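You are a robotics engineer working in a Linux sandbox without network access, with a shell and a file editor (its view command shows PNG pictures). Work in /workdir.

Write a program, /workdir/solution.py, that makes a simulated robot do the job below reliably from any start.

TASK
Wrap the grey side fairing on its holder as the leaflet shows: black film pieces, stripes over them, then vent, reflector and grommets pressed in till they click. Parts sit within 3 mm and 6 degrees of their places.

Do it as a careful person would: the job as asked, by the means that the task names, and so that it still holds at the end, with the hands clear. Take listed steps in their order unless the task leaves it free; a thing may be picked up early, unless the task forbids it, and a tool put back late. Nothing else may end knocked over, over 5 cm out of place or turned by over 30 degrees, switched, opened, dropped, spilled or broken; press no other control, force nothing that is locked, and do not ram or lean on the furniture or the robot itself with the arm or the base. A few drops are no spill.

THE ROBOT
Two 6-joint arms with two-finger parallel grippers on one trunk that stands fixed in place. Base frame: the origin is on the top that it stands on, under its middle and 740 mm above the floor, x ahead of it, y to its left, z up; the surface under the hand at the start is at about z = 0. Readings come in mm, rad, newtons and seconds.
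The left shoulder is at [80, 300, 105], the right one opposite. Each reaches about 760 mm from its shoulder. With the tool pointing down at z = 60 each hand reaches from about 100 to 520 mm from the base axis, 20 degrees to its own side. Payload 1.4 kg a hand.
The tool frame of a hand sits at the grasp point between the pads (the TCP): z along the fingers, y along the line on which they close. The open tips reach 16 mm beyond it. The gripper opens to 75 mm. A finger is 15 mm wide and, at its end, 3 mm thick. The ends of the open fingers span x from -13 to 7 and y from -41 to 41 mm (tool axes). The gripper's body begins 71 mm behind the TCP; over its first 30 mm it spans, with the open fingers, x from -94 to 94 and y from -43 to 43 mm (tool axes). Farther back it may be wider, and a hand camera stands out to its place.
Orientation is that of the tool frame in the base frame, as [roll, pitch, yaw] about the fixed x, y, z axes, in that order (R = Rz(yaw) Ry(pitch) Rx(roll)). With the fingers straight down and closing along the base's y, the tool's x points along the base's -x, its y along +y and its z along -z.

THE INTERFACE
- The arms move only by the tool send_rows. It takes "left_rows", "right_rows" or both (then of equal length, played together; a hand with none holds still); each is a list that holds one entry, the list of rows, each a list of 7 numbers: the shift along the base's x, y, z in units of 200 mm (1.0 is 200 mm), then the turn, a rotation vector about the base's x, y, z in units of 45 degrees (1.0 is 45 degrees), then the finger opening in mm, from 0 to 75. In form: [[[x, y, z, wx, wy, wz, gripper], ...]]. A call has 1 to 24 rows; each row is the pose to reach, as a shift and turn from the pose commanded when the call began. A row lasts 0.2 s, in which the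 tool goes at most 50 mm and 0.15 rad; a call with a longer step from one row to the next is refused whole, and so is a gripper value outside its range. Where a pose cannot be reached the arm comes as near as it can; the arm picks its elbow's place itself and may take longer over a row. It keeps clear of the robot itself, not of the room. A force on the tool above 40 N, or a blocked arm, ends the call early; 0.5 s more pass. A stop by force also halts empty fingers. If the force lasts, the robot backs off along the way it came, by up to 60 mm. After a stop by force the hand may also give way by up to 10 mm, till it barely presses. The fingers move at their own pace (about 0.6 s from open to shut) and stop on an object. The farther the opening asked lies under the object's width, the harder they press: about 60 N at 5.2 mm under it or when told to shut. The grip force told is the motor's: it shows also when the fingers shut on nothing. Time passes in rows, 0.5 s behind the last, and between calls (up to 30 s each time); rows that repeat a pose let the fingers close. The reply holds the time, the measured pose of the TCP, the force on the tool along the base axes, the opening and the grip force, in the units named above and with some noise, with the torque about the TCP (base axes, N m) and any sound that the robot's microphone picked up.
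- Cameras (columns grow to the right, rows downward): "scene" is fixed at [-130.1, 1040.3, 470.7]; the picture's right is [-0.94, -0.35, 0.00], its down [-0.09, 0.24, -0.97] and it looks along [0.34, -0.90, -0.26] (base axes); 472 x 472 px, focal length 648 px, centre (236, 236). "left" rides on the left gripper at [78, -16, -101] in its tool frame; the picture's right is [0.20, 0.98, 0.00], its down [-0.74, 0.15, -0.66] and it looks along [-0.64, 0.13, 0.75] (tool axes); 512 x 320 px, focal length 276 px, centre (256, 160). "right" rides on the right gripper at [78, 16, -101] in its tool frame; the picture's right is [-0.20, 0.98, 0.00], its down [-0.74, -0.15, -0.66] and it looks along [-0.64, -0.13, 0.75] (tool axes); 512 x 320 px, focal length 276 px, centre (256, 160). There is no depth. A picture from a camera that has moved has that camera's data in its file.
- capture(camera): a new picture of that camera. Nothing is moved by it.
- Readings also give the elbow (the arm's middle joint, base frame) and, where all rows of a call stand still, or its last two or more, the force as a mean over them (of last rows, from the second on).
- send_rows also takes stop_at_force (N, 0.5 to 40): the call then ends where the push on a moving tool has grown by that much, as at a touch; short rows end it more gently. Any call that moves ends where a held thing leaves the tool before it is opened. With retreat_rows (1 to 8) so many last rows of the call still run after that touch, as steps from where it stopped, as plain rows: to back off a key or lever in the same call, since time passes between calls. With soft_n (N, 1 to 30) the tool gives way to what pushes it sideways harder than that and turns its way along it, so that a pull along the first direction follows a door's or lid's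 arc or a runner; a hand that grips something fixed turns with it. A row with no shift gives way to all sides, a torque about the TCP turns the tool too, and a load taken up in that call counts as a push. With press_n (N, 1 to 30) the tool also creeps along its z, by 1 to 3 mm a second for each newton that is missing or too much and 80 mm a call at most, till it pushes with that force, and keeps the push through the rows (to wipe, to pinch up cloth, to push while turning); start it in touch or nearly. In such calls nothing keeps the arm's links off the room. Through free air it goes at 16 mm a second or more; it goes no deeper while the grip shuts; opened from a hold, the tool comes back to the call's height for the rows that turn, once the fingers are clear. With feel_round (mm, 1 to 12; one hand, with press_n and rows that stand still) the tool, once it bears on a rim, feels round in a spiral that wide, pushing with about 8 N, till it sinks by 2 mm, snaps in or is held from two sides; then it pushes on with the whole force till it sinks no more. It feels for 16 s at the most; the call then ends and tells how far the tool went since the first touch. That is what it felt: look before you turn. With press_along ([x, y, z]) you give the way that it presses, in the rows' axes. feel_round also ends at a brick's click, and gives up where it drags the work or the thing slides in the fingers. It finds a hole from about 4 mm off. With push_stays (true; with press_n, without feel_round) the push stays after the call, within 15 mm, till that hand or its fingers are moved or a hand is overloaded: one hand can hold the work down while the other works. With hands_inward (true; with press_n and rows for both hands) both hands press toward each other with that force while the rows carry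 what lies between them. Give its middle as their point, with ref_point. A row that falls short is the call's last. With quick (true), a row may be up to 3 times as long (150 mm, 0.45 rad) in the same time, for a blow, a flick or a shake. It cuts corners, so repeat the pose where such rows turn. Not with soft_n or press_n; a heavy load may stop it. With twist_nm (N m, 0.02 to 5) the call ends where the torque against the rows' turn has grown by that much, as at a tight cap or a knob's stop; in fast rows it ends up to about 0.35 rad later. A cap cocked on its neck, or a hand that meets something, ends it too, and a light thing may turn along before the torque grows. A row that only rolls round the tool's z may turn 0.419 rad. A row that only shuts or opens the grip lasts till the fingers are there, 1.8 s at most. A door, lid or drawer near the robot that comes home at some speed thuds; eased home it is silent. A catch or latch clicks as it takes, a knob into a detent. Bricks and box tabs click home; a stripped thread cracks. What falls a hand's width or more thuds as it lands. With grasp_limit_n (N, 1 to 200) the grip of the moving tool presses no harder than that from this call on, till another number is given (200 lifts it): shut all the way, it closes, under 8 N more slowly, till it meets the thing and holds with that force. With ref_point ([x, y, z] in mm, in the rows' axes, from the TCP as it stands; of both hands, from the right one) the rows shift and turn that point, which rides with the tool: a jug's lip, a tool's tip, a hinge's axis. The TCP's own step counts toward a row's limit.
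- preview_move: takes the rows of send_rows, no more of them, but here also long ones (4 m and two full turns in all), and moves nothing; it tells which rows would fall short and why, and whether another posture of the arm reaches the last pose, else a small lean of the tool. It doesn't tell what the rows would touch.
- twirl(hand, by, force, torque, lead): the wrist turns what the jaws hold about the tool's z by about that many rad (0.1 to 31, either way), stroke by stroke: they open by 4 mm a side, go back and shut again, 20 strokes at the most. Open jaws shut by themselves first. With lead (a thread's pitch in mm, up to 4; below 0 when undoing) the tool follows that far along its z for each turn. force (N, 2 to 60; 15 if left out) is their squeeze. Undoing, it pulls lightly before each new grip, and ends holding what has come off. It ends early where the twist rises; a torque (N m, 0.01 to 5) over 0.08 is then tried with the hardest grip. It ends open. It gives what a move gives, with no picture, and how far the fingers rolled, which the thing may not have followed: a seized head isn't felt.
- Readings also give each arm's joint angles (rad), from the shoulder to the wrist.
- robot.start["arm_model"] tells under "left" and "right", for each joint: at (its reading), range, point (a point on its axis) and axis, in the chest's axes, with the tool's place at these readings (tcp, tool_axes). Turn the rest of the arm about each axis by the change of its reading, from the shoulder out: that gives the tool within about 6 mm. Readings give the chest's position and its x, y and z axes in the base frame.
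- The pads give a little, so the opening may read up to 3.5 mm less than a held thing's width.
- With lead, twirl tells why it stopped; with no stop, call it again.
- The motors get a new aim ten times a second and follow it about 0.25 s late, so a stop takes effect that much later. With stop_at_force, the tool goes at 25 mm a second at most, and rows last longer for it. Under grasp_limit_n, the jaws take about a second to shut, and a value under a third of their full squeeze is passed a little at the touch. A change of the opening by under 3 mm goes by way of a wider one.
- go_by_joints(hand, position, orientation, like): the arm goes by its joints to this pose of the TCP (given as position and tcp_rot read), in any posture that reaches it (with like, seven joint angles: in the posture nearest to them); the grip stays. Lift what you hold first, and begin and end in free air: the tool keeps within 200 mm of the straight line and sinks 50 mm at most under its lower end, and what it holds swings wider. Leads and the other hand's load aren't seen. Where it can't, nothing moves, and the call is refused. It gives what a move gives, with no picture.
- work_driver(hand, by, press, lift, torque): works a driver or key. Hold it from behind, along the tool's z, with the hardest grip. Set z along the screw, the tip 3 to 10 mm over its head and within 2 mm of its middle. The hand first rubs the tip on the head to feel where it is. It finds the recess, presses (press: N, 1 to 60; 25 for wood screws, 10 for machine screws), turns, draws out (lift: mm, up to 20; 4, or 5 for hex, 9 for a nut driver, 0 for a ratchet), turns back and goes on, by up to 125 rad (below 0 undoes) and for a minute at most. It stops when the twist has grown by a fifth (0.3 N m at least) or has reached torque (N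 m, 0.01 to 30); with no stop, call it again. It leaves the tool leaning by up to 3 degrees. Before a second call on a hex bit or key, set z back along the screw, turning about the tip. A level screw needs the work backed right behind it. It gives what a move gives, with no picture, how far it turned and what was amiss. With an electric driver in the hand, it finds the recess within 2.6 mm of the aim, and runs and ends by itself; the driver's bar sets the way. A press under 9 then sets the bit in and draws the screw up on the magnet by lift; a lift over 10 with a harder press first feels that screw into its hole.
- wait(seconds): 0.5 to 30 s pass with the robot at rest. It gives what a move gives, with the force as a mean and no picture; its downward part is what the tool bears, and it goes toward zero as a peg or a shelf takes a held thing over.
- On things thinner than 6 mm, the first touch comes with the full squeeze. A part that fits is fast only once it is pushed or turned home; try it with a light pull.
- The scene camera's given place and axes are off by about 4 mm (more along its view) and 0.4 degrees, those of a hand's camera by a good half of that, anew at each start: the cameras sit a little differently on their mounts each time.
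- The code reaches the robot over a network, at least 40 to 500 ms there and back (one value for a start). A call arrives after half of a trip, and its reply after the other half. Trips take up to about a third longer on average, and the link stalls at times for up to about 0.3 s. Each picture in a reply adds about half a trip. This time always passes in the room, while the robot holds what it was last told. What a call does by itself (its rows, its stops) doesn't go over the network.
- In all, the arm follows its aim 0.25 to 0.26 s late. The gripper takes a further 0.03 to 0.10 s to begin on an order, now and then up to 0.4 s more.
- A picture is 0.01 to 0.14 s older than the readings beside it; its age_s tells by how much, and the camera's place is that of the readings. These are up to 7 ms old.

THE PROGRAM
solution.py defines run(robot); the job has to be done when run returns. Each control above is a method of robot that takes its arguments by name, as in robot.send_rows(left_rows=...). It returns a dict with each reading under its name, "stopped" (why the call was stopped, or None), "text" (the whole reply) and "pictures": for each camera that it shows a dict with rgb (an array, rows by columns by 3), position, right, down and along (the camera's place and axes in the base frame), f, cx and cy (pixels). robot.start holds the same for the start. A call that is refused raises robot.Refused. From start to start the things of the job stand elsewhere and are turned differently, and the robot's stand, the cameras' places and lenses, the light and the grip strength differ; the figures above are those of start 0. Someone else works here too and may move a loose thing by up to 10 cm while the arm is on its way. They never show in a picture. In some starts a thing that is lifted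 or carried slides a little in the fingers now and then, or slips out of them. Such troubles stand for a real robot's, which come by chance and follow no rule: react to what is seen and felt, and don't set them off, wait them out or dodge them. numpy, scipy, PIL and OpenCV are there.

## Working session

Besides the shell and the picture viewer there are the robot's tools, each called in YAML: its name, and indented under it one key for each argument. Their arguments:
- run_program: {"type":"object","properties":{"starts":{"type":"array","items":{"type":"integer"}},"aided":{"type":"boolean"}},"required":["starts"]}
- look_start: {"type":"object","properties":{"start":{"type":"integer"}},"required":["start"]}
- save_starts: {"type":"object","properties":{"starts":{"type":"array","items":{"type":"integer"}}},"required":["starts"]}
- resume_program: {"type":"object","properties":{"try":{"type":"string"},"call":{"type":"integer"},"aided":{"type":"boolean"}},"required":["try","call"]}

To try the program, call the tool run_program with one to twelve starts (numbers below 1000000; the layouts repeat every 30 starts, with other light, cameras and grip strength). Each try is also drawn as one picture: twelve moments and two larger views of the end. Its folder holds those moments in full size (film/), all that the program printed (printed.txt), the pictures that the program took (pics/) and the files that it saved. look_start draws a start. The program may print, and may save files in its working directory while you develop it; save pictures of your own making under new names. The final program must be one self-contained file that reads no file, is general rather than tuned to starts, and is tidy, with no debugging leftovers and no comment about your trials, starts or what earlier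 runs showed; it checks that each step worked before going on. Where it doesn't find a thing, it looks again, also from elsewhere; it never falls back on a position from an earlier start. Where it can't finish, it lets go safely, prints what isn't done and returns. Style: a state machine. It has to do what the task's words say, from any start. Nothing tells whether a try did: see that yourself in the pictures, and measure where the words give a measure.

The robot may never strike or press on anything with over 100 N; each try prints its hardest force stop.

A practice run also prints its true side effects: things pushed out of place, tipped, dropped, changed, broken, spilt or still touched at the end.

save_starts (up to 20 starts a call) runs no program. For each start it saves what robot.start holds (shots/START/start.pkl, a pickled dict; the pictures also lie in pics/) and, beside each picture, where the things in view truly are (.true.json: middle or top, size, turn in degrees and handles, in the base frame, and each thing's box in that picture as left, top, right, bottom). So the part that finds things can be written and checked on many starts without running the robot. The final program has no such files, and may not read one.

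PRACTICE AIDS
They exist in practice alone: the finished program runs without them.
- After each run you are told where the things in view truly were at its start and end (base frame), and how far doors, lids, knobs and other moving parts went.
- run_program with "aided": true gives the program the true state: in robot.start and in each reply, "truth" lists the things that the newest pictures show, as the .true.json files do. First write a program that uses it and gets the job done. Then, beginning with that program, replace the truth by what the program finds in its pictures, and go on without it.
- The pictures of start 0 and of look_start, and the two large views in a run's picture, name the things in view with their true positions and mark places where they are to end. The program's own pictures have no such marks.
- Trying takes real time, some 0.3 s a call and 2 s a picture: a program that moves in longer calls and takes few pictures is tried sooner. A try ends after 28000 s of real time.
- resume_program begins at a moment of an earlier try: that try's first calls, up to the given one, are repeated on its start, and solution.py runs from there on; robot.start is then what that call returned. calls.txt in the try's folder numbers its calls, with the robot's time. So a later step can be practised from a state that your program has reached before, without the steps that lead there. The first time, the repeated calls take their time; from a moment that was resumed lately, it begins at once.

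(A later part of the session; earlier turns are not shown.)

```bash
cd /workdir && ls && wc -l src/*.py && grep -E "FINAL|Trouble|rock_loose|FAILED|  ! " runs/062_*/log.txt | cut -c1-220 | head -80
```

```text
NOTES.bak
__pycache__
ba0.py
ba1.pkl
ba1.py
blk.py
build.py
cal3.py
ck.py
cnt
core.py
ed.py
fake.py
fg.py
fing.py
fing2.py
fs.sh
gm.py
hook.py
k0.py
kin1.py
lg.sh
lib.py
mont.py
mx.py
pics
plan.npy
plan.py
pm.py
prevql.pkl
pv.py
rd.py
replay.py
runs
scene.py
sh.py
shots
shots.py
smoke.py
solution.py
src
src_032
src_033
src_034
src_035
src_046
src_054
src_058
src_061
start0
t1.py
t_chain.py
t_chain2.py
t_col.py
t_droop.py
t_ex.py
t_f.py
t_fakepart.py
t_g.py
t_gone.py
t_h.py
t_held.py
t_hinge.py
t_ih.py
t_ih2.py
t_low.py
t_lv.py
t_ov.py
t_parts.py
t_path.py
t_pb.py
t_pg.py
t_pin.py
t_pin2.py
t_pin3.py
t_pin4.py
t_plan.py
t_plie.py
t_pplan.py
t_prev.py
t_prev2.py
t_prev3.py
t_prev4.py
t_probe.py
t_rec.py
t_way.py
t_why.py
t_why2.py
tl.py
v
vis.py
x_all.py
x_chk.py
x_ease.py
x_film.py
x_land.py
x_look.py
x_mix.py
x_part.py
x_peel.py
x_prev.py
x_short.py
x_stick.py
x_survey.py
x_tilt.py
zs.py
   147 src/a_head.py
    96 src/b_arm.py
   244 src/c_see.py
   209 src/d_things.py
   455 src/e_robot.py
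   232 src/f_find.py
   132 src/g_cell.py
   450 src/h_film.py
   485 src/i_part.py
    56 src/j_job.py
  2506 total
runs/062_start1/log.txt:[97]   ! send_rows ['left_rows'] heard: snap
runs/062_start1/log.txt:[140]   ! send_rows ['left_rows'] heard: snap
runs/062_start1/log.txt:[174]   ! send_rows ['right_rows'] heard: snap
runs/062_start1/log.txt:[203]   ! send_rows ['right_rows'] heard: snap
runs/062_start1/log.txt:[267]   ! send_rows ['right_rows'] right hand out of reach, approached as far as the arm can: row 2 (row 2: the arm would meet the robot's body; short by 4.0 mm and 0.0 rad)
runs/062_start1/log.txt:[280]   ! send_rows ['right_rows'] right hand out of reach, approached as far as the arm can: row 3 (row 3: the arm would meet the robot's body; short by 3.0 mm and 0.0 rad)
runs/062_start1/log.txt:[281]   ! send_rows ['right_rows'] right hand out of reach, approached as far as the arm can: row 1 (row 1: the arm would meet the robot's body; short by 7.0 mm and 0.0 rad)
runs/062_start1/log.txt:[283]   ! send_rows ['right_rows'] right hand out of reach, approached as far as the arm can: row 1 (row 1: the arm would meet the robot's body; short by 6.0 mm and 0.0 rad)
runs/062_start1/log.txt:[285]   ! send_rows ['right_rows'] right hand out of reach, approached as far as the arm can: row 1 (row 1: the arm would meet the robot's body; short by 6.0 mm and 0.0 rad)
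runs/062_start1/log.txt:[288]   ! send_rows ['right_rows'] right hand out of reach, approached as far as the arm can: row 1 (row 1: the arm would meet the robot's body; short by 7.0 mm and 0.0 rad)
runs/062_start1/log.txt:[288] PRINT Trouble: the grommet is not in the fingers
runs/062_start1/log.txt:[298]   ! send_rows ['right_rows'] right hand out of reach, approached as far as the arm can: row 2 (row 2: the arm would meet the robot's body; short by 4.0 mm and 0.0 rad)
runs/062_start1/log.txt:[299]   ! send_rows ['right_rows'] right hand out of reach, approached as far as the arm can: row 1 (row 1: the arm would meet the robot's body; short by 6.0 mm and 0.0 rad)
runs/062_start1/log.txt:[301]   ! send_rows ['right_rows'] right hand out of reach, approached as far as the arm can: row 1 (row 1: the arm would meet the robot's body; short by 6.0 mm and 0.0 rad)
runs/062_start1/log.txt:[303]   ! send_rows ['right_rows'] right hand out of reach, approached as far as the arm can: row 1 (row 1: the arm would meet the robot's body; short by 5.0 mm and 0.0 rad)
runs/062_start1/log.txt:[306]   ! send_rows ['right_rows'] right hand out of reach, approached as far as the arm can: row 1 (row 1: the arm would meet the robot's body; short by 8.0 mm and 0.0 rad)
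runs/062_start1/log.txt:[306] PRINT Trouble: the grommet is not in the fingers
runs/062_start1/log.txt:[316]   ! send_rows ['right_rows'] right hand out of reach, approached as far as the arm can: row 2 (row 2: the arm would meet the robot's body; short by 7.0 mm and 0.0 rad)
runs/062_start1/log.txt:[317]   ! send_rows ['right_rows'] right hand out of reach, approached as far as the arm can: row 1 (row 1: the arm would meet the robot's body; short by 6.0 mm and 0.0 rad)
runs/062_start1/log.txt:[319]   ! send_rows ['right_rows'] right hand out of reach, approached as far as the arm can: row 1 (row 1: the arm would meet the robot's body; short by 6.0 mm and 0.0 rad)
runs/062_start1/log.txt:[321]   ! send_rows ['right_rows'] right hand out of reach, approached as far as the arm can: row 1 (row 1: the arm would meet the robot's body; short by 6.0 mm and 0.0 rad)
runs/062_start1/log.txt:[324]   ! send_rows ['right_rows'] right hand out of reach, approached as far as the arm can: row 1 (row 1: the arm would meet the robot's body; short by 7.0 mm and 0.0 rad)
runs/062_start1/log.txt:[324] PRINT Trouble: the grommet is not in the fingers
runs/062_start1/log.txt:[334]   ! send_rows ['right_rows'] right hand out of reach, approached as far as the arm can: row 2 (row 2: the arm would meet the robot's body; short by 7.0 mm and 0.0 rad)
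runs/062_start1/log.txt:[335]   ! send_rows ['right_rows'] right hand out of reach, approached as far as the arm can: row 1 (row 1: the arm would meet the robot's body; short by 5.0 mm and 0.0 rad)
runs/062_start1/log.txt:[337]   ! send_rows ['right_rows'] right hand out of reach, approached as far as the arm can: row 1 (row 1: the arm would meet the robot's body; short by 5.0 mm and 0.0 rad)
runs/062_start1/log.txt:[339]   ! send_rows ['right_rows'] right hand out of reach, approached as far as the arm can: row 1 (row 1: the arm would meet the robot's body; short by 5.0 mm and 0.0 rad)
runs/062_start1/log.txt:[342]   ! send_rows ['right_rows'] right hand out of reach, approached as far as the arm can: row 1 (row 1: the arm would meet the robot's body; short by 8.0 mm and 0.0 rad)
runs/062_start1/log.txt:[342] PRINT Trouble: the grommet is not in the fingers
runs/062_start1/log.txt:[352]   ! send_rows ['right_rows'] right hand out of reach, approached as far as the arm can: row 1 (row 1: the arm would meet the robot's body; short by 4.0 mm and 0.0 rad)
runs/062_start1/log.txt:[353]   ! send_rows ['right_rows'] right hand out of reach, approached as far as the arm can: row 1 (row 1: the arm would meet the robot's body; short by 6.0 mm and 0.0 rad)
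runs/062_start1/log.txt:[355]   ! send_rows ['right_rows'] right hand out of reach, approached as far as the arm can: row 1 (row 1: the arm would meet the robot's body; short by 5.0 mm and 0.0 rad)
runs/062_start1/log.txt:[357]   ! send_rows ['right_rows'] right hand out of reach, approached as far as the arm can: row 1 (row 1: the arm would meet the robot's body; short by 5.0 mm and 0.0 rad)
runs/062_start1/log.txt:[360]   ! send_rows ['right_rows'] right hand out of reach, approached as far as the arm can: row 1 (row 1: the arm would meet the robot's body; short by 9.0 mm and 0.0 rad)
runs/062_start1/log.txt:[360] PRINT Trouble: the grommet is not in the fingers
runs/062_start16/log.txt:[153]   ! send_rows ['right_rows'] heard: snap
runs/062_start16/log.txt:[201]   ! send_rows ['right_rows'] heard: snap
runs/062_start16/log.txt:[235]   ! send_rows ['left_rows'] heard: snap
runs/062_start16/log.txt:[267]   ! send_rows ['right_rows'] heard: snap
runs/062_start16/log.txt:[298] PRINT Trouble: the grommet sits askew in the fingers
runs/062_start16/log.txt:[369]   ! send_rows ['right_rows'] heard: snap
runs/062_start18/log.txt:[100]   ! send_rows ['left_rows'] heard: snap
runs/062_start18/log.txt:[172]   ! send_rows ['right_rows'] heard: snap
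runs/062_start18/log.txt:[252]   ! send_rows ['right_rows'] heard: snap
runs/062_start18/log.txt:[277]   ! send_rows ['right_rows'] heard: snap
runs/062_start18/log.txt:[304]   ! send_rows ['right_rows'] heard: snap
runs/062_start2/log.txt:[87]   ! send_rows ['left_rows'] heard: snap
runs/062_start2/log.txt:[281] PRINT Trouble: neither arm can take the reflector where it lies
runs/062_start2/log.txt:[301] PRINT Trouble: the reflector is not in the fingers
runs/062_start2/log.txt:[313]   ! send_rows ['right_rows'] stopped in row 5 (right hand): the force on the tool passed its limit at 40 N (the readings are from after the stop); the commanded pose is now the measured one
runs/062_start2/log.txt:[458] PRINT Trouble: the reflector cannot be brought to its hole
runs/062_start21/log.txt:[92]   ! send_rows ['left_rows'] heard: snap
runs/062_start21/log.txt:[130]   ! send_rows ['right_rows'] heard: snap
runs/062_start21/log.txt:[180]   ! send_rows ['right_rows'] heard: snap
runs/062_start21/log.txt:[216]   ! send_rows ['right_rows'] heard: snap
runs/062_start21/log.txt:[298]   ! send_rows ['right_rows'] heard: snap
runs/062_start23/log.txt:[99]   ! send_rows ['right_rows'] heard: snap
runs/062_start23/log.txt:[133]   ! send_rows ['right_rows'] heard: snap
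runs/062_start23/log.txt:[176]   ! send_rows ['right_rows'] heard: snap
runs/062_start23/log.txt:[212]   ! send_rows ['right_rows'] heard: snap
runs/062_start23/log.txt:[292] PRINT Trouble: neither arm can take the grommet where it lies
runs/062_start23/log.txt:[301] PRINT Trouble: neither arm can take the grommet where it lies
runs/062_start23/log.txt:[310] PRINT Trouble: neither arm can take the grommet where it lies
runs/062_start23/log.txt:[319] PRINT Trouble: neither arm can take the grommet where it lies
runs/062_start23/log.txt:[328] PRINT Trouble: neither arm can take the grommet where it lies
runs/062_start24/log.txt:[119]   ! send_rows ['right_rows'] heard: snap
runs/062_start24/log.txt:[143]   ! send_rows ['right_rows'] heard: snap
runs/062_start24/log.txt:[181]   ! send_rows ['right_rows'] heard: snap
runs/062_start24/log.txt:[208]   ! send_rows ['right_rows'] heard: snap
runs/062_start24/log.txt:[238]   ! send_rows ['right_rows'] heard: snap
runs/062_start26/log.txt:[57] PRINT Trouble: neither arm can take the vent where it lies
runs/062_start26/log.txt:[63] PRINT Trouble: neither arm can take the vent where it lies
runs/062_start26/log.txt:[70] PRINT Trouble: neither arm can take the vent where it lies
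runs/062_start26/log.txt:[77] PRINT Trouble: neither arm can take the vent where it lies
runs/062_start26/log.txt:[84] PRINT Trouble: neither arm can take the vent where it lies
runs/062_start27/log.txt:[82]   ! send_rows ['left_rows'] heard: snap
runs/062_start27/log.txt:[122]   ! send_rows ['right_rows'] heard: snap
runs/062_start27/log.txt:[150]   ! send_rows ['right_rows'] heard: snap
runs/062_start27/log.txt:[205]   ! send_rows ['right_rows'] right hand out of reach, approached as far as the arm can: row 24 (row 24: the arm would meet the robot's body; short by 6.0 mm and 0.035 rad)
runs/062_start27/log.txt:[205] PRINT Trouble: the right arm was stopped on its way
```

```bash
cd /workdir && cat src/i_part.py
```

```text
# ---------------------------------------------------------------------------- pressing parts in

# At the pick and at the hole, the hand first stops this far off and takes a picture.
STAND_OFF = 28
# A round peg feels for its hole so many times, at these places round where it was seen.
PROBES = 12
OFFSETS = np.c_[(*grid(*[np.arange(-5, 5.1, 0.5)] * 2), np.zeros(441))]
# How far the hand can lean over the bench, towards its camera and away from it.
LEANS = deg([-47, 35])
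# How often a part may be put down and taken again.
RELAYS = 6

# A way to take a part. grasp is the tool's pose in the part's frame, turned about the peg by heading and
# leaning from it by lean. The hand comes to the part rolled sideways; the part rights itself in the pads.
Pick = collections.namedtuple('Pick', 'cost arm grasp roll opening heading lean')
# Where to bring a part that is held so: to the pose goal, which is a seat if the hole is named.
Way = collections.namedtuple('Way', 'cost pick goal hole')


def nose_down(along, height, pitch=deg(11)):
    """The vent's pose, from its seat, with the narrow end dipped into the slot."""
    nose = -28 * X
    return shift(nose + vec(along, 0, height)) @ turn(Y, -pitch) @ shift(-nose)


class Search:
    """Looks over the bench, patch by patch, and keeps the blobs that may be parts."""

    def __init__(self, cell):
        self.cell, self.blobs = cell, []
        x, y = grid(np.arange(130, 620, 20), np.arange(-700, 440, 20))
        self.spots = np.c_[x, y, np.full(len(x), 21)]
        self.unseen, self.bare = np.ones(len(x), bool), np.zeros(len(x), bool)

    def arms_for(self, point):
        return sorted(self.cell.arms.values(), key=lambda arm: norm(shoulder(arm.hand) - point))

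    def look(self, points, distance, toward, level=21):
        """A picture of the points, with everything blanked out that stands above that level; or None."""
        for arm in self.arms_for(points.mean(0)):
            self.cell.park(arm.other)
            view = arm.look_at(points, distance, toward)
            if view is not None:
                view.cover([apply(block @ film.on_liner, film.outline)
                            for hand, block in self.cell.blocks.items() for film in self.cell.films_on(hand)], 7)
                return self.cell.bench.blank_out(view, level)
        return None

    def expect(self, part, point):
        """Takes the part to be at the point, and the bench round it as not seen."""
        self.unseen |= norm(self.spots - point) < 130
        self.blobs = [blob for blob in self.blobs if norm(blob[0] - point) > 25] + [(point, part, -1)]

    def scan(self, around, slant):
        """Looks at the best patch that is still unseen."""
        bench = self.cell.bench
        possible = (bench.distance(self.spots, VAGUE) > 0) & (apply(inv(self.cell.fairing), self.spots)[:, 0] < 450)
        self.unseen &= possible
        spots = self.spots[self.unseen]
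        if not len(spots):
            return
        near = norm(spots[:, None] - spots) < 110
        best = np.argmax(np.sqrt(near.sum(1)) / (norm(spots - around) + 120))
        view = self.look(spots[near[best]], 290, vec((spots[best, 0] - 250) / 800, slant, -1))
        self.unseen &= norm(self.spots - spots[best]) > 35
        if view is None:
            return
        floor = self.spots - 15 * Z
        sight = floor - view.eye
        seen = (view.shows(floor, 12) & ~bench.hides(floor, view.eye, VAGUE)
                & (norm(sight) < 440) & (unit(sight)[:, 2] < -0.6))
        self.unseen &= ~seen
        _, warm, _ = view.colours(view.project(floor[seen]))
        self.bare[seen] = (warm > 0.3) & (warm < 0.62)
        for blob in spot_parts(view):
            if norm(self.spots[possible] - blob[0]).min() < 25:
                twins = [b for b in self.blobs if norm(b[0] - blob[0]) < 18 and b[1] is blob[1]]
                self.blobs = [b for b in self.blobs if norm(b[0] - blob[0]) >= 18 or b[1] is not blob[1]]
                self.blobs.append(min(twins + [blob], key=lambda b: b[2]))

    def examine(self, part, point):
        """The pose of such a part near the point, from close-ups in three directions; or None."""
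        level = max(point[2] + 3, 21)
        rim = corners((-1, -1, 0), (1, 1, 0))[::2] * 0.8 * part.radius + (*point[:2], level + 1)
        points = np.vstack([rim, point, point])
        outward = unit((point - shoulder(self.arms_for(point)[0].hand)) * (1, 1, 0))
        views = []
        for slant, aside in ((0.75, -50), (0.1, 0), (0.75, 50)):
            toward = slant * apply(turn(Z, deg(aside)), outward) - Z
            views.append(self.look(points, 160, toward, level) or self.look(points, 250, toward, level))
        views = [view for view in views if view is not None]
        return recognise(views, part, point) if views else None

    def find(self, part, around):
        """The pose of a loose part of this kind. The search spreads out from a point."""
        for slant in (0, 0.35, -0.35):
            examined = []
            while True:
                fussy = self.unseen.any()
                likely = [k for k, (point, kind, doubt) in enumerate(self.blobs)
                          if ((kind is part and doubt < 0.55) or (not fussy and kind.round == part.round))
                          and all(norm(point - other) > 15 for other in examined)]
                if likely:
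                    point = self.blobs.pop(min(likely, key=lambda k: self.blobs[k][2]))[0]
                    examined.append(point)
                    pose = self.examine(part, point)
                    if pose is not None:
                        self.blobs = [b for b in self.blobs if norm(b[0] - place(pose)) > part.radius]
                        return pose
                    if fussy and len(examined) < 3:
                        self.unseen |= norm(self.spots - point) < 110
                        around = point
                elif fussy:
                    self.scan(around, slant)
                else:
                    break
            self.unseen[:] = True
        raise Hopeless(f'no loose {part.name} is to be seen')

    def free_spots(self):
        """Places on the bench where a part can be put down."""
        floor = self.spots * (1, 1, 0)
        taken = ~self.bare | (self.cell.bench.distance(self.spots - 15 * Z, VAGUE + ('bench',)) < 10)
        return floor[(norm(floor[:, None] - floor[taken]) > 30).all(1)]

    def crowded(self, points):
        """Which of the points are low over a patch of the bench that is not known to be bare."""
        low = points[..., 2] < 48
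        low[low] = norm((points[low][:, None] - self.spots[~self.bare])[..., :2]).min(1, initial=99) < 35
        return low


class Planner:
    """Chooses arm, grasp and goal for a part that lies in some pose, and has been put down so many times."""

    def __init__(self, cell, part, pose, relays=0):
        self.cell, self.part, self.pose, self.relays = cell, part, pose, relays
        self.upright = pose[2, 2] > np.cos(deg(14))

    def grasps(self, heading, lean, along=0):
        height = np.where(self.part.round | (abs(np.sin(heading)) < 0.5), self.part.grip_at, 1)
        middle = np.multiply.outer(along, X) + np.multiply.outer(height, Z)
        return shift(middle) @ turn(Z, heading) @ turn(Y, lean + np.pi) @ shift(2.8 * Z)

    def cost_of(self, arm, tools, opening, way_off):
        """What speaks against these tool poses, and against the way to them; inf if they are not possible."""
        downward = np.arccos(np.clip(-tools[:, 2, 2], -1, 1))
        costs = np.where(downward < deg(48.5), (downward / deg(30)) ** 2 + np.maximum(tools[:, 2, 0], 0), np.inf)
        for poses in (tools, way_off):
            fine = np.isfinite(costs)
            costs[fine] += arm.strain(poses[fine], opening, ('clutter',), brushing=6)
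        fine = np.isfinite(costs)
        costs[fine] += 3 * self.cell.search.crowded(apply(tools[fine], HAND_ENDS)).any(-1)
        return costs

    def hidden(self, arm, tools):
        """How much of the part the camera cannot see as the hand stands off from these tool poses."""
        points = apply(self.pose, corners(self.part.low * (1, 1, 0), self.part.high))
        eyes = place(tools @ shift(-STAND_OFF * Z) @ arm.mount)
        return self.cell.bench.hides(points, eyes[..., None, :], VAGUE + ('bench', 'board', 'holder')).mean(-1)

    def picks(self, arm):
        """The best way to take the part with each different hold on it."""
        part, upright = self.part, self.upright
        heading, lean, along, roll, slack = grid(
            deg(range(0, 360, 10 if part.round else 180 if upright else 90)),
            deg(range(-40, 41, 10) if upright else range(-130, 131, 5)),
            [0, -16, 16] if upright and not part.round else [0], deg([0, -12, 12] if upright else [0]), (15, 8))
        grasps = self.grasps(heading, lean, along)
        tools = self.pose @ grasps @ turn(X, roll)
        openings = np.minimum(part.width(grasps) + slack, WIDE).round()
        costs = (12 * (self.pose @ grasps)[:, 2, 1] ** 2 + abs(along) / 5 + 4 * (roll != 0) + 2 * (slack < 15)
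                 + 5 * self.hidden(arm, tools))
        for opening in np.unique(openings):
            same = openings == opening
            costs[same] += self.cost_of(arm, tools[same], opening, tools[same] @ shift(-STAND_OFF * Z))
        order = np.argsort(costs)
        best = order[np.unique(np.c_[lean, along, heading * (not part.round)][order], axis=0, return_index=True)[1]]
        return [Pick(costs[k], arm, grasps[k], roll[k], openings[k], heading[k], lean[k])
                for k in best if np.isfinite(costs[k])]

    def ways_in(self, pick):
        """The best way to bring the part, held so, to each of its free holes."""
        part, fairing = self.part, self.cell.fairing
        if abs(pick.lean) > deg(41) or not (part.round or abs(np.sin(pick.heading)) < 0.5):
            return
        spins = turn(Z, deg(np.arange(0, 360 if part.round else 1, 15)))
        for hole, at in part.places.items():
            if hole not in self.cell.done:
                goals = fairing @ shift(at) @ spins
                tools = goals @ shift(2 * Z) @ pick.grasp
                entries = tools if part.round else goals @ nose_down(25, 0) @ pick.grasp
                inward = unit((place(fairing) - place(tools)) * (1, 1, 0))
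                costs = (self.cost_of(pick.arm, tools, part.width(pick.grasp) + 8, shift((STAND_OFF + 5) * Z) @ tools)
                         + pick.arm.strain(entries, part.width(pick.grasp), ('clutter',), brushing=6)
                         + 0.4 * (tools[:, :3, 0] * inward).sum(1) + max(-pick.lean / deg(10) - 1, 0))
                yield Way(pick.cost + costs.min(), pick, goals[costs.argmin()], hole)

    def onward(self, poses, heading, lean):
        """What speaks against taking the part anew from each of these poses, with this lean."""
        costs = []
        for arm, flip in itertools.product(self.cell.arms.values(), (0, np.pi)):
            grasp = self.grasps(heading + flip, lean)
            ways = self.ways_in(Pick(0, arm, grasp, 0, 0, heading, lean))
            opening = min(self.part.width(grasp) + 15, WIDE)
            costs.append(min((way.cost for way in ways), default=12)
                         + self.cost_of(arm, poses @ grasp, opening, poses @ grasp @ shift(-STAND_OFF * Z)))
        return np.min(costs, 0)

    def ways_down(self, picks):
        """The best way to put the part down from each hold: upright if that can be, else better turned."""
        part, spots = self.part, self.cell.search.free_spots()
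        if not len(spots) or not picks:
            return
        chosen = [np.argsort(norm(spots - wanted))[:40:5] for wanted in (place(self.pose), vec(220, 0, 0))]
        places = (shift(spots[np.unique(chosen)])[:, None] @ turn(Z, deg(np.arange(0, 360, 30)))).reshape(-1, 4, 4)

        def resting(attitude):
            return places @ shift(-apply(attitude, part.points)[:, 2].min() * Z) @ attitude

        lying = resting(shift(-place(self.pose)) @ self.pose)
        heading = min(picks, key=lambda pick: pick.cost).heading
        from_lying = self.onward(lying, heading, LEANS[1] - np.arccos(min(self.pose[2, 2], 1)))
        from_standing = np.min([self.onward(resting(np.eye(4)), 0, lean) for lean in deg([0, -20])], 0)
        for pick in picks:
            tilt = pick.lean - np.clip(pick.lean, *LEANS)
            goals, further = lying, from_lying + 4 * self.relays
            if abs(tilt) < part.rights:
                goals = resting(turn(Z, pick.heading) @ turn(Y, -tilt) @ turn(Z, -pick.heading))
                further = from_standing + 15 * abs(tilt)
            tools = goals @ pick.grasp
            costs = (self.cost_of(pick.arm, tools, pick.opening, shift(STAND_OFF * Z) @ tools) + further
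                     + norm(place(goals) - place(self.pose)) / 300)
            yield Way(pick.cost + costs.min(), pick, goals[costs.argmin()], None)

    def best(self):
        """The best way. A part that lies on its side, or that must change hands, is put down first."""
        picks = [pick for arm in self.cell.arms.values() for pick in self.picks(arm)]
        ways = [way for pick in picks for way in self.ways_in(pick)]
        if min((way.cost for way in ways), default=np.inf) > min((pick.cost for pick in picks), default=0) + 14:
            ways += [way._replace(cost=way.cost + 14) for way in self.ways_down(picks)]
        ways = [way for way in ways if np.isfinite(way.cost)]
        if not ways:
            raise Trouble(f'neither arm can take the {self.part.name} where it lies')
        return min(ways, key=lambda way: way.cost)


class PartWork:
    """The states that take one part from the bench to its hole. Each returns the next state."""

    def __init__(self, cell, part):
        self.cell, self.part, self.name = cell, part, part.name
        self.pose = self.pick = self.arm = self.grasp = self.goal = self.hole = self.seat = self.last_seen = None
        self.relays, self.touches, self.made_out = 0, 0, False

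    def recovery(self, state):
        """The state to go on with after trouble in that state."""
        return self.put_back if self.holds() else self.look_again

    def give_up(self, state):
        if self.holds():
            self.put_back()
            self.set_down()

    def begin(self):
        if self.relays > RELAYS:
            raise Hopeless(f'the {self.name} cannot be brought to its hole')
        self.pose = self.cell.search.find(self.part, place(self.cell.fairing) if self.last_seen is None else self.last_seen)
        self.pose[2, 3] -= min(apply(self.pose, self.part.points)[:, 2].min() + 2, 0)
        self.last_seen = apply(self.pose, self.part.middle)
        return self.approach

    def look_again(self):
        if self.last_seen is not None:
            self.cell.search.expect(self.part, self.last_seen)
        return self.begin

    def plan(self):
        _, self.pick, self.goal, self.hole = Planner(self.cell, self.part, self.pose, self.relays).best()
        self.arm, self.grasp, self.seat = self.pick.arm, self.pick.grasp, inv(self.cell.fairing) @ self.goal

    # Taking the part.

    @property
    def taking(self):
        """The tool's pose as it takes the part."""
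        return self.pose @ self.pick.grasp @ turn(X, self.pick.roll)

    def close_in(self, distance, within, pace):
        """Goes to that distance from the part, and corrects by what the camera shows from there."""
        arm, off = self.arm, shift(-distance * Z)
        for _ in range(3):
            arm.glide(self.taking @ off, pace=pace, rest=3)
            view = self.cell.bench.blank_out(arm.snap(), apply(self.pose, self.part.middle)[2] + 3)
            if view.shows(apply(self.pose, self.part.points)).mean() < 0.3:
                break
            pose, _ = locate_part(view, self.part, self.pose, vec(3, 3, 1.7) * (1 + distance / 100))
            if pose is None:
                raise Trouble(f'the {self.name} is no longer where it was')
            self.pose = pose
            if (abs(place(inv(self.taking @ off) @ arm.tool)) < within).all():
                break

    def approach(self):
        """Brings the open fingers over the part, and makes sure where it is."""
        self.plan()
        arm = self.arm
        self.cell.park(arm.other)
        above = shift(np.outer((18, 9, 0), Z)) @ self.taking @ shift(-STAND_OFF * Z)
        arm.travel(above[np.argmax(joint_room(arm.solve(above)) > 0.015)], self.pick.opening)
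        self.close_in(STAND_OFF, (5, 4, 6), 12)
        return self.take

    def in_hand(self, view):
        """Sees how the part sits in the fingers; tells whether it was made out."""
        spread = vec(2, 2, 2) if self.part.round else vec(6, 6, 2.5)
        pose, fitted = locate_part(view, self.part, view.tool @ inv(self.grasp), spread)
        if fitted or (pose is not None and not self.part.round):
            self.grasp = inv(pose) @ view.tool
        return fitted

    def holds(self):
        return self.arm is not None and self.arm.grip == SHUT and self.arm.opening > 8

    def insist_on_hold(self):
        if not self.holds():
            raise Trouble(f'the {self.name} is not in the fingers')

    def take(self):
        arm = self.arm
        arm.glide(self.taking @ shift(-16 * Z), pace=6)
        self.close_in(0, (2, 1.2, 1.6), 5)
        self.grasp = self.pick.grasp @ shift(place(inv(self.taking) @ arm.tool) * (1, 0, 1))
        arm.set_grip(SHUT, grasp_limit_n=30)
        ups = shift(np.outer((10, 5, 0), Z)) @ self.taking @ shift(-np.outer((0, STAND_OFF, STAND_OFF), Z))
        arm.glide(*ups[joint_room(arm.solve(ups)) > 0][:2], pace=8, rest=3)
        self.insist_on_hold()
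        self.made_out, self.touches = self.in_hand(arm.snap()), 0
        return self.set_down if self.hole is None else self.bring

    def carry(self):
        """Brings the part to a pose over the goal."""
        arm = self.arm
        overs = shift(np.outer((STAND_OFF + 5, 24, 16), Z)) @ self.goal @ self.grasp
        with arm.carrying(apply(inv(self.grasp), corners(self.part.low, self.part.high))):
            arm.travel(overs[np.argmax(joint_room(arm.solve(overs)) > 0.015)], pace=25, rest=3)
        self.insist_on_hold()

    def let_go(self, opening):
        arm = self.arm
        arm.push(0 * Z)
        arm.set_grip(opening, grasp_limit_n=200)
        arm.glide(arm.tool @ shift(-14 * Z), shift(14 * Z) @ arm.tool @ shift(-14 * Z), pace=8)

    def put_back(self):
        """Chooses where to put down a part that does not go in, so as to take it afresh."""
        ways = Planner(self.cell, self.part, self.pose).ways_down([self.pick._replace(grasp=self.grasp)])
        self.goal, self.hole = next((way.goal for way in ways if np.isfinite(way.cost)), self.pose), None
        return self.set_down

    def set_down(self):
        self.carry()
        self.last_seen, self.relays = apply(self.goal, self.part.middle), self.relays + 1
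        self.arm.glide(shift(-4 * Z) @ self.goal @ self.grasp, pace=4, rest=2, in_air=False)
        self.let_go(self.pick.opening)
        return self.look_again

    # Putting it in.

    def sight(self):
        """Sees where the seat is and how the part sits in the fingers; tells whether the part was made out."""
        cell, view = self.cell, self.arm.snap()
        fairing = self.goal @ inv(self.seat)
        fit = Fit([view.without([apply(view.tool @ inv(self.grasp), self.part.points)], 5)],
                  lambda v, pose: fairing_edges(v, pose, cell.done), fairing,
                  (2, 2, 1.2, 0.003, 0.003, 0.006), (7, 5, 3, 2))
        if fit.found >= 20 and fit.share > 0.5:
            fairing = fit.pose
        self.goal = fairing @ self.seat
        return self.in_hand(view.without([apply(fairing, points) for points in dark_things(cell.done)], 2))

    def bring(self):
        """Brings the part over its hole."""
        self.carry()
        self.last_seen = apply(self.goal, self.part.middle)
        if not self.sight() and not self.made_out and self.relays < 2:
            raise Trouble(f'the {self.name} sits askew in the fingers')
        return self.touch

    def held_pose(self):
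        """Where the part is, from its seat."""
        return inv(self.goal) @ self.arm.tool @ inv(self.grasp)

    def move_part(self, poses):
        """Lifts the part clear and moves it through these poses, counted from its seat, a row for each."""
        rising = shift(max(self.part.depth + 3 - place(self.held_pose())[2], 0) * Z) @ self.arm.tool
        self.arm.play(self.arm.solve(np.array([rising, rising, *(self.goal @ poses @ self.grasp)])), in_air=False)
        self.insist_on_hold()
        return place(self.held_pose())

    def touch(self):
        """Sets the peg down beside its hole. That tells how far from the camera the part is."""
        arm, part = self.arm, self.part
        if self.touches == 2:
            raise Trouble(f'the {self.name} does not find its hole')
        beside = self.grasp[:3, :2] @ (0 if part.round else 8, (-1) ** self.touches * 5.5) * (1, 1, 0)
        self.touches, arm.heard = self.touches + 1, ''
        over = self.goal @ shift(beside + (part.depth + 6) * Z) @ self.grasp
        arm.glide(shift(max(place(over)[2] - place(arm.tool)[2], 0) * Z) @ arm.tool, over, pace=6, rest=2)
        arm.glide(shift(-13 * Z) @ over, pace=3, rest=2, in_air=False)
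        self.insist_on_hold()
        self.sight()
        pose = self.held_pose()
        ray = unit(place(pose) - apply(inv(self.goal), place(arm.camera(arm.q))))
        doubt = 9 * ray * ray[2] + 0.7 * Z
        height = np.clip(apply(pose, part.points)[:, 2].min(), -7, 7)
        self.grasp = inv(self.goal @ shift(-height * doubt / doubt[2]) @ pose) @ arm.tool
        return self.probe if part.round else self.slide

    def probe(self):
        """Feels for the hole with a round peg, each time where it is now most likely to be."""
        part = self.part
        heights = np.r_[part.depth + 3, part.depth + 3, np.arange(part.depth + 3, -1, -3), -1, -1]
        stops, wanted, drift = place(self.held_pose())[None], np.zeros(3), np.zeros(3)
        for _ in range(PROBES):
            stop = self.move_part(shift(wanted - drift + np.outer(heights, Z)))
            if stop[2] < part.depth - part.sinks or self.clicked():
                return self.push_home
            stops, drift = np.vstack([stops, stop]), drift + 0.4 * (stop - wanted) * (1, 1, 0)
            near = np.exp(-0.5 * norm(OFFSETS[:, None] - stops * (1, 1, 0)) ** 2)
            wanted = OFFSETS[np.argmax((1 - 0.85 * near).prod(1) / (1 + (norm(OFFSETS) / 3.5) ** 2) ** 4)]
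        return self.touch

    def slide(self):
        """Dips the vent's narrow end in where the slot is wide, slides it along, and lowers the other end."""
        way = [nose_down(0, 12, 0), nose_down(25, 12), nose_down(25, 12), nose_down(25, -2), nose_down(25, -2),
               nose_down(-9, -2), nose_down(-9, -2), nose_down(-8, -4, 0), nose_down(0, -4, 0), nose_down(0, -4, 0)]
        poses = np.concatenate([between(a, b, np.arange(1, rows + 1) / rows)
                                for a, b, rows in zip(way, way[1:], (4, 2, 4, 1, 8, 1, 5, 2, 2))])
        for aside in (0, 2, -2):
            if self.move_part(shift(aside * Y) @ poses)[2] < self.part.depth - self.part.sinks or self.clicked():
                return self.push_home
        return self.touch

    def clicked(self):
        return self.arm.heard.rfind('snap') > self.arm.heard.rfind('pop')

    def push_home(self):
        """Pushes the part in as far as the fingers let it, and lets go."""
        if not self.clicked():
            self.arm.push(-0.5 * self.part.bears * Z)
        self.let_go(self.part.width(self.grasp) + 8)
        return self.check if self.clicked() else self.press

    def press(self):
        """Presses on the part with the shut fingertips, harder and harder, until it clicks."""
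        arm, part = self.arm, self.part
        spots = part.high * Z + np.outer([0] if part.round else [0, -16, 16], X)
        tools = arm.fingertips_on(apply(self.goal, spots), Z)
        if tools is None:
            raise Trouble(f'the {self.name} cannot be pressed')
        arm.travel(shift(22 * Z) @ tools[0], SHUT)
        for most, tool in itertools.product((0.6, 1), tools):
            arm.glide(shift(7 * Z) @ tool, pace=6, rest=2)
            arm.settle(shift(7 * Z) @ tool, 1, 2)
            arm.glide(shift(-2 * Z) @ tool, pace=3, rest=1, in_air=False)
            for force in np.linspace(0.4, 1, 3) * most * part.bears:
                if not self.clicked():
                    arm.push(-force * Z)
            arm.push(0 * Z)
            arm.glide(shift(9 * Z) @ tool, pace=6)
            if self.clicked():
                break
        arm.glide(shift(16 * Z) @ arm.tool, pace=10)
        return self.check

    def check(self):
        """With the hand clear of it, the part has to have clicked in and not come out again."""
        if not self.clicked():
            raise Trouble(f'the {self.name} does not click')
        cell, part = self.cell, self.part
        cell.bench.solids[self.hole] = Solid.box(part.low, part.high).at(cell.fairing @ self.seat)
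        cell.done[self.hole] = self.seat
```

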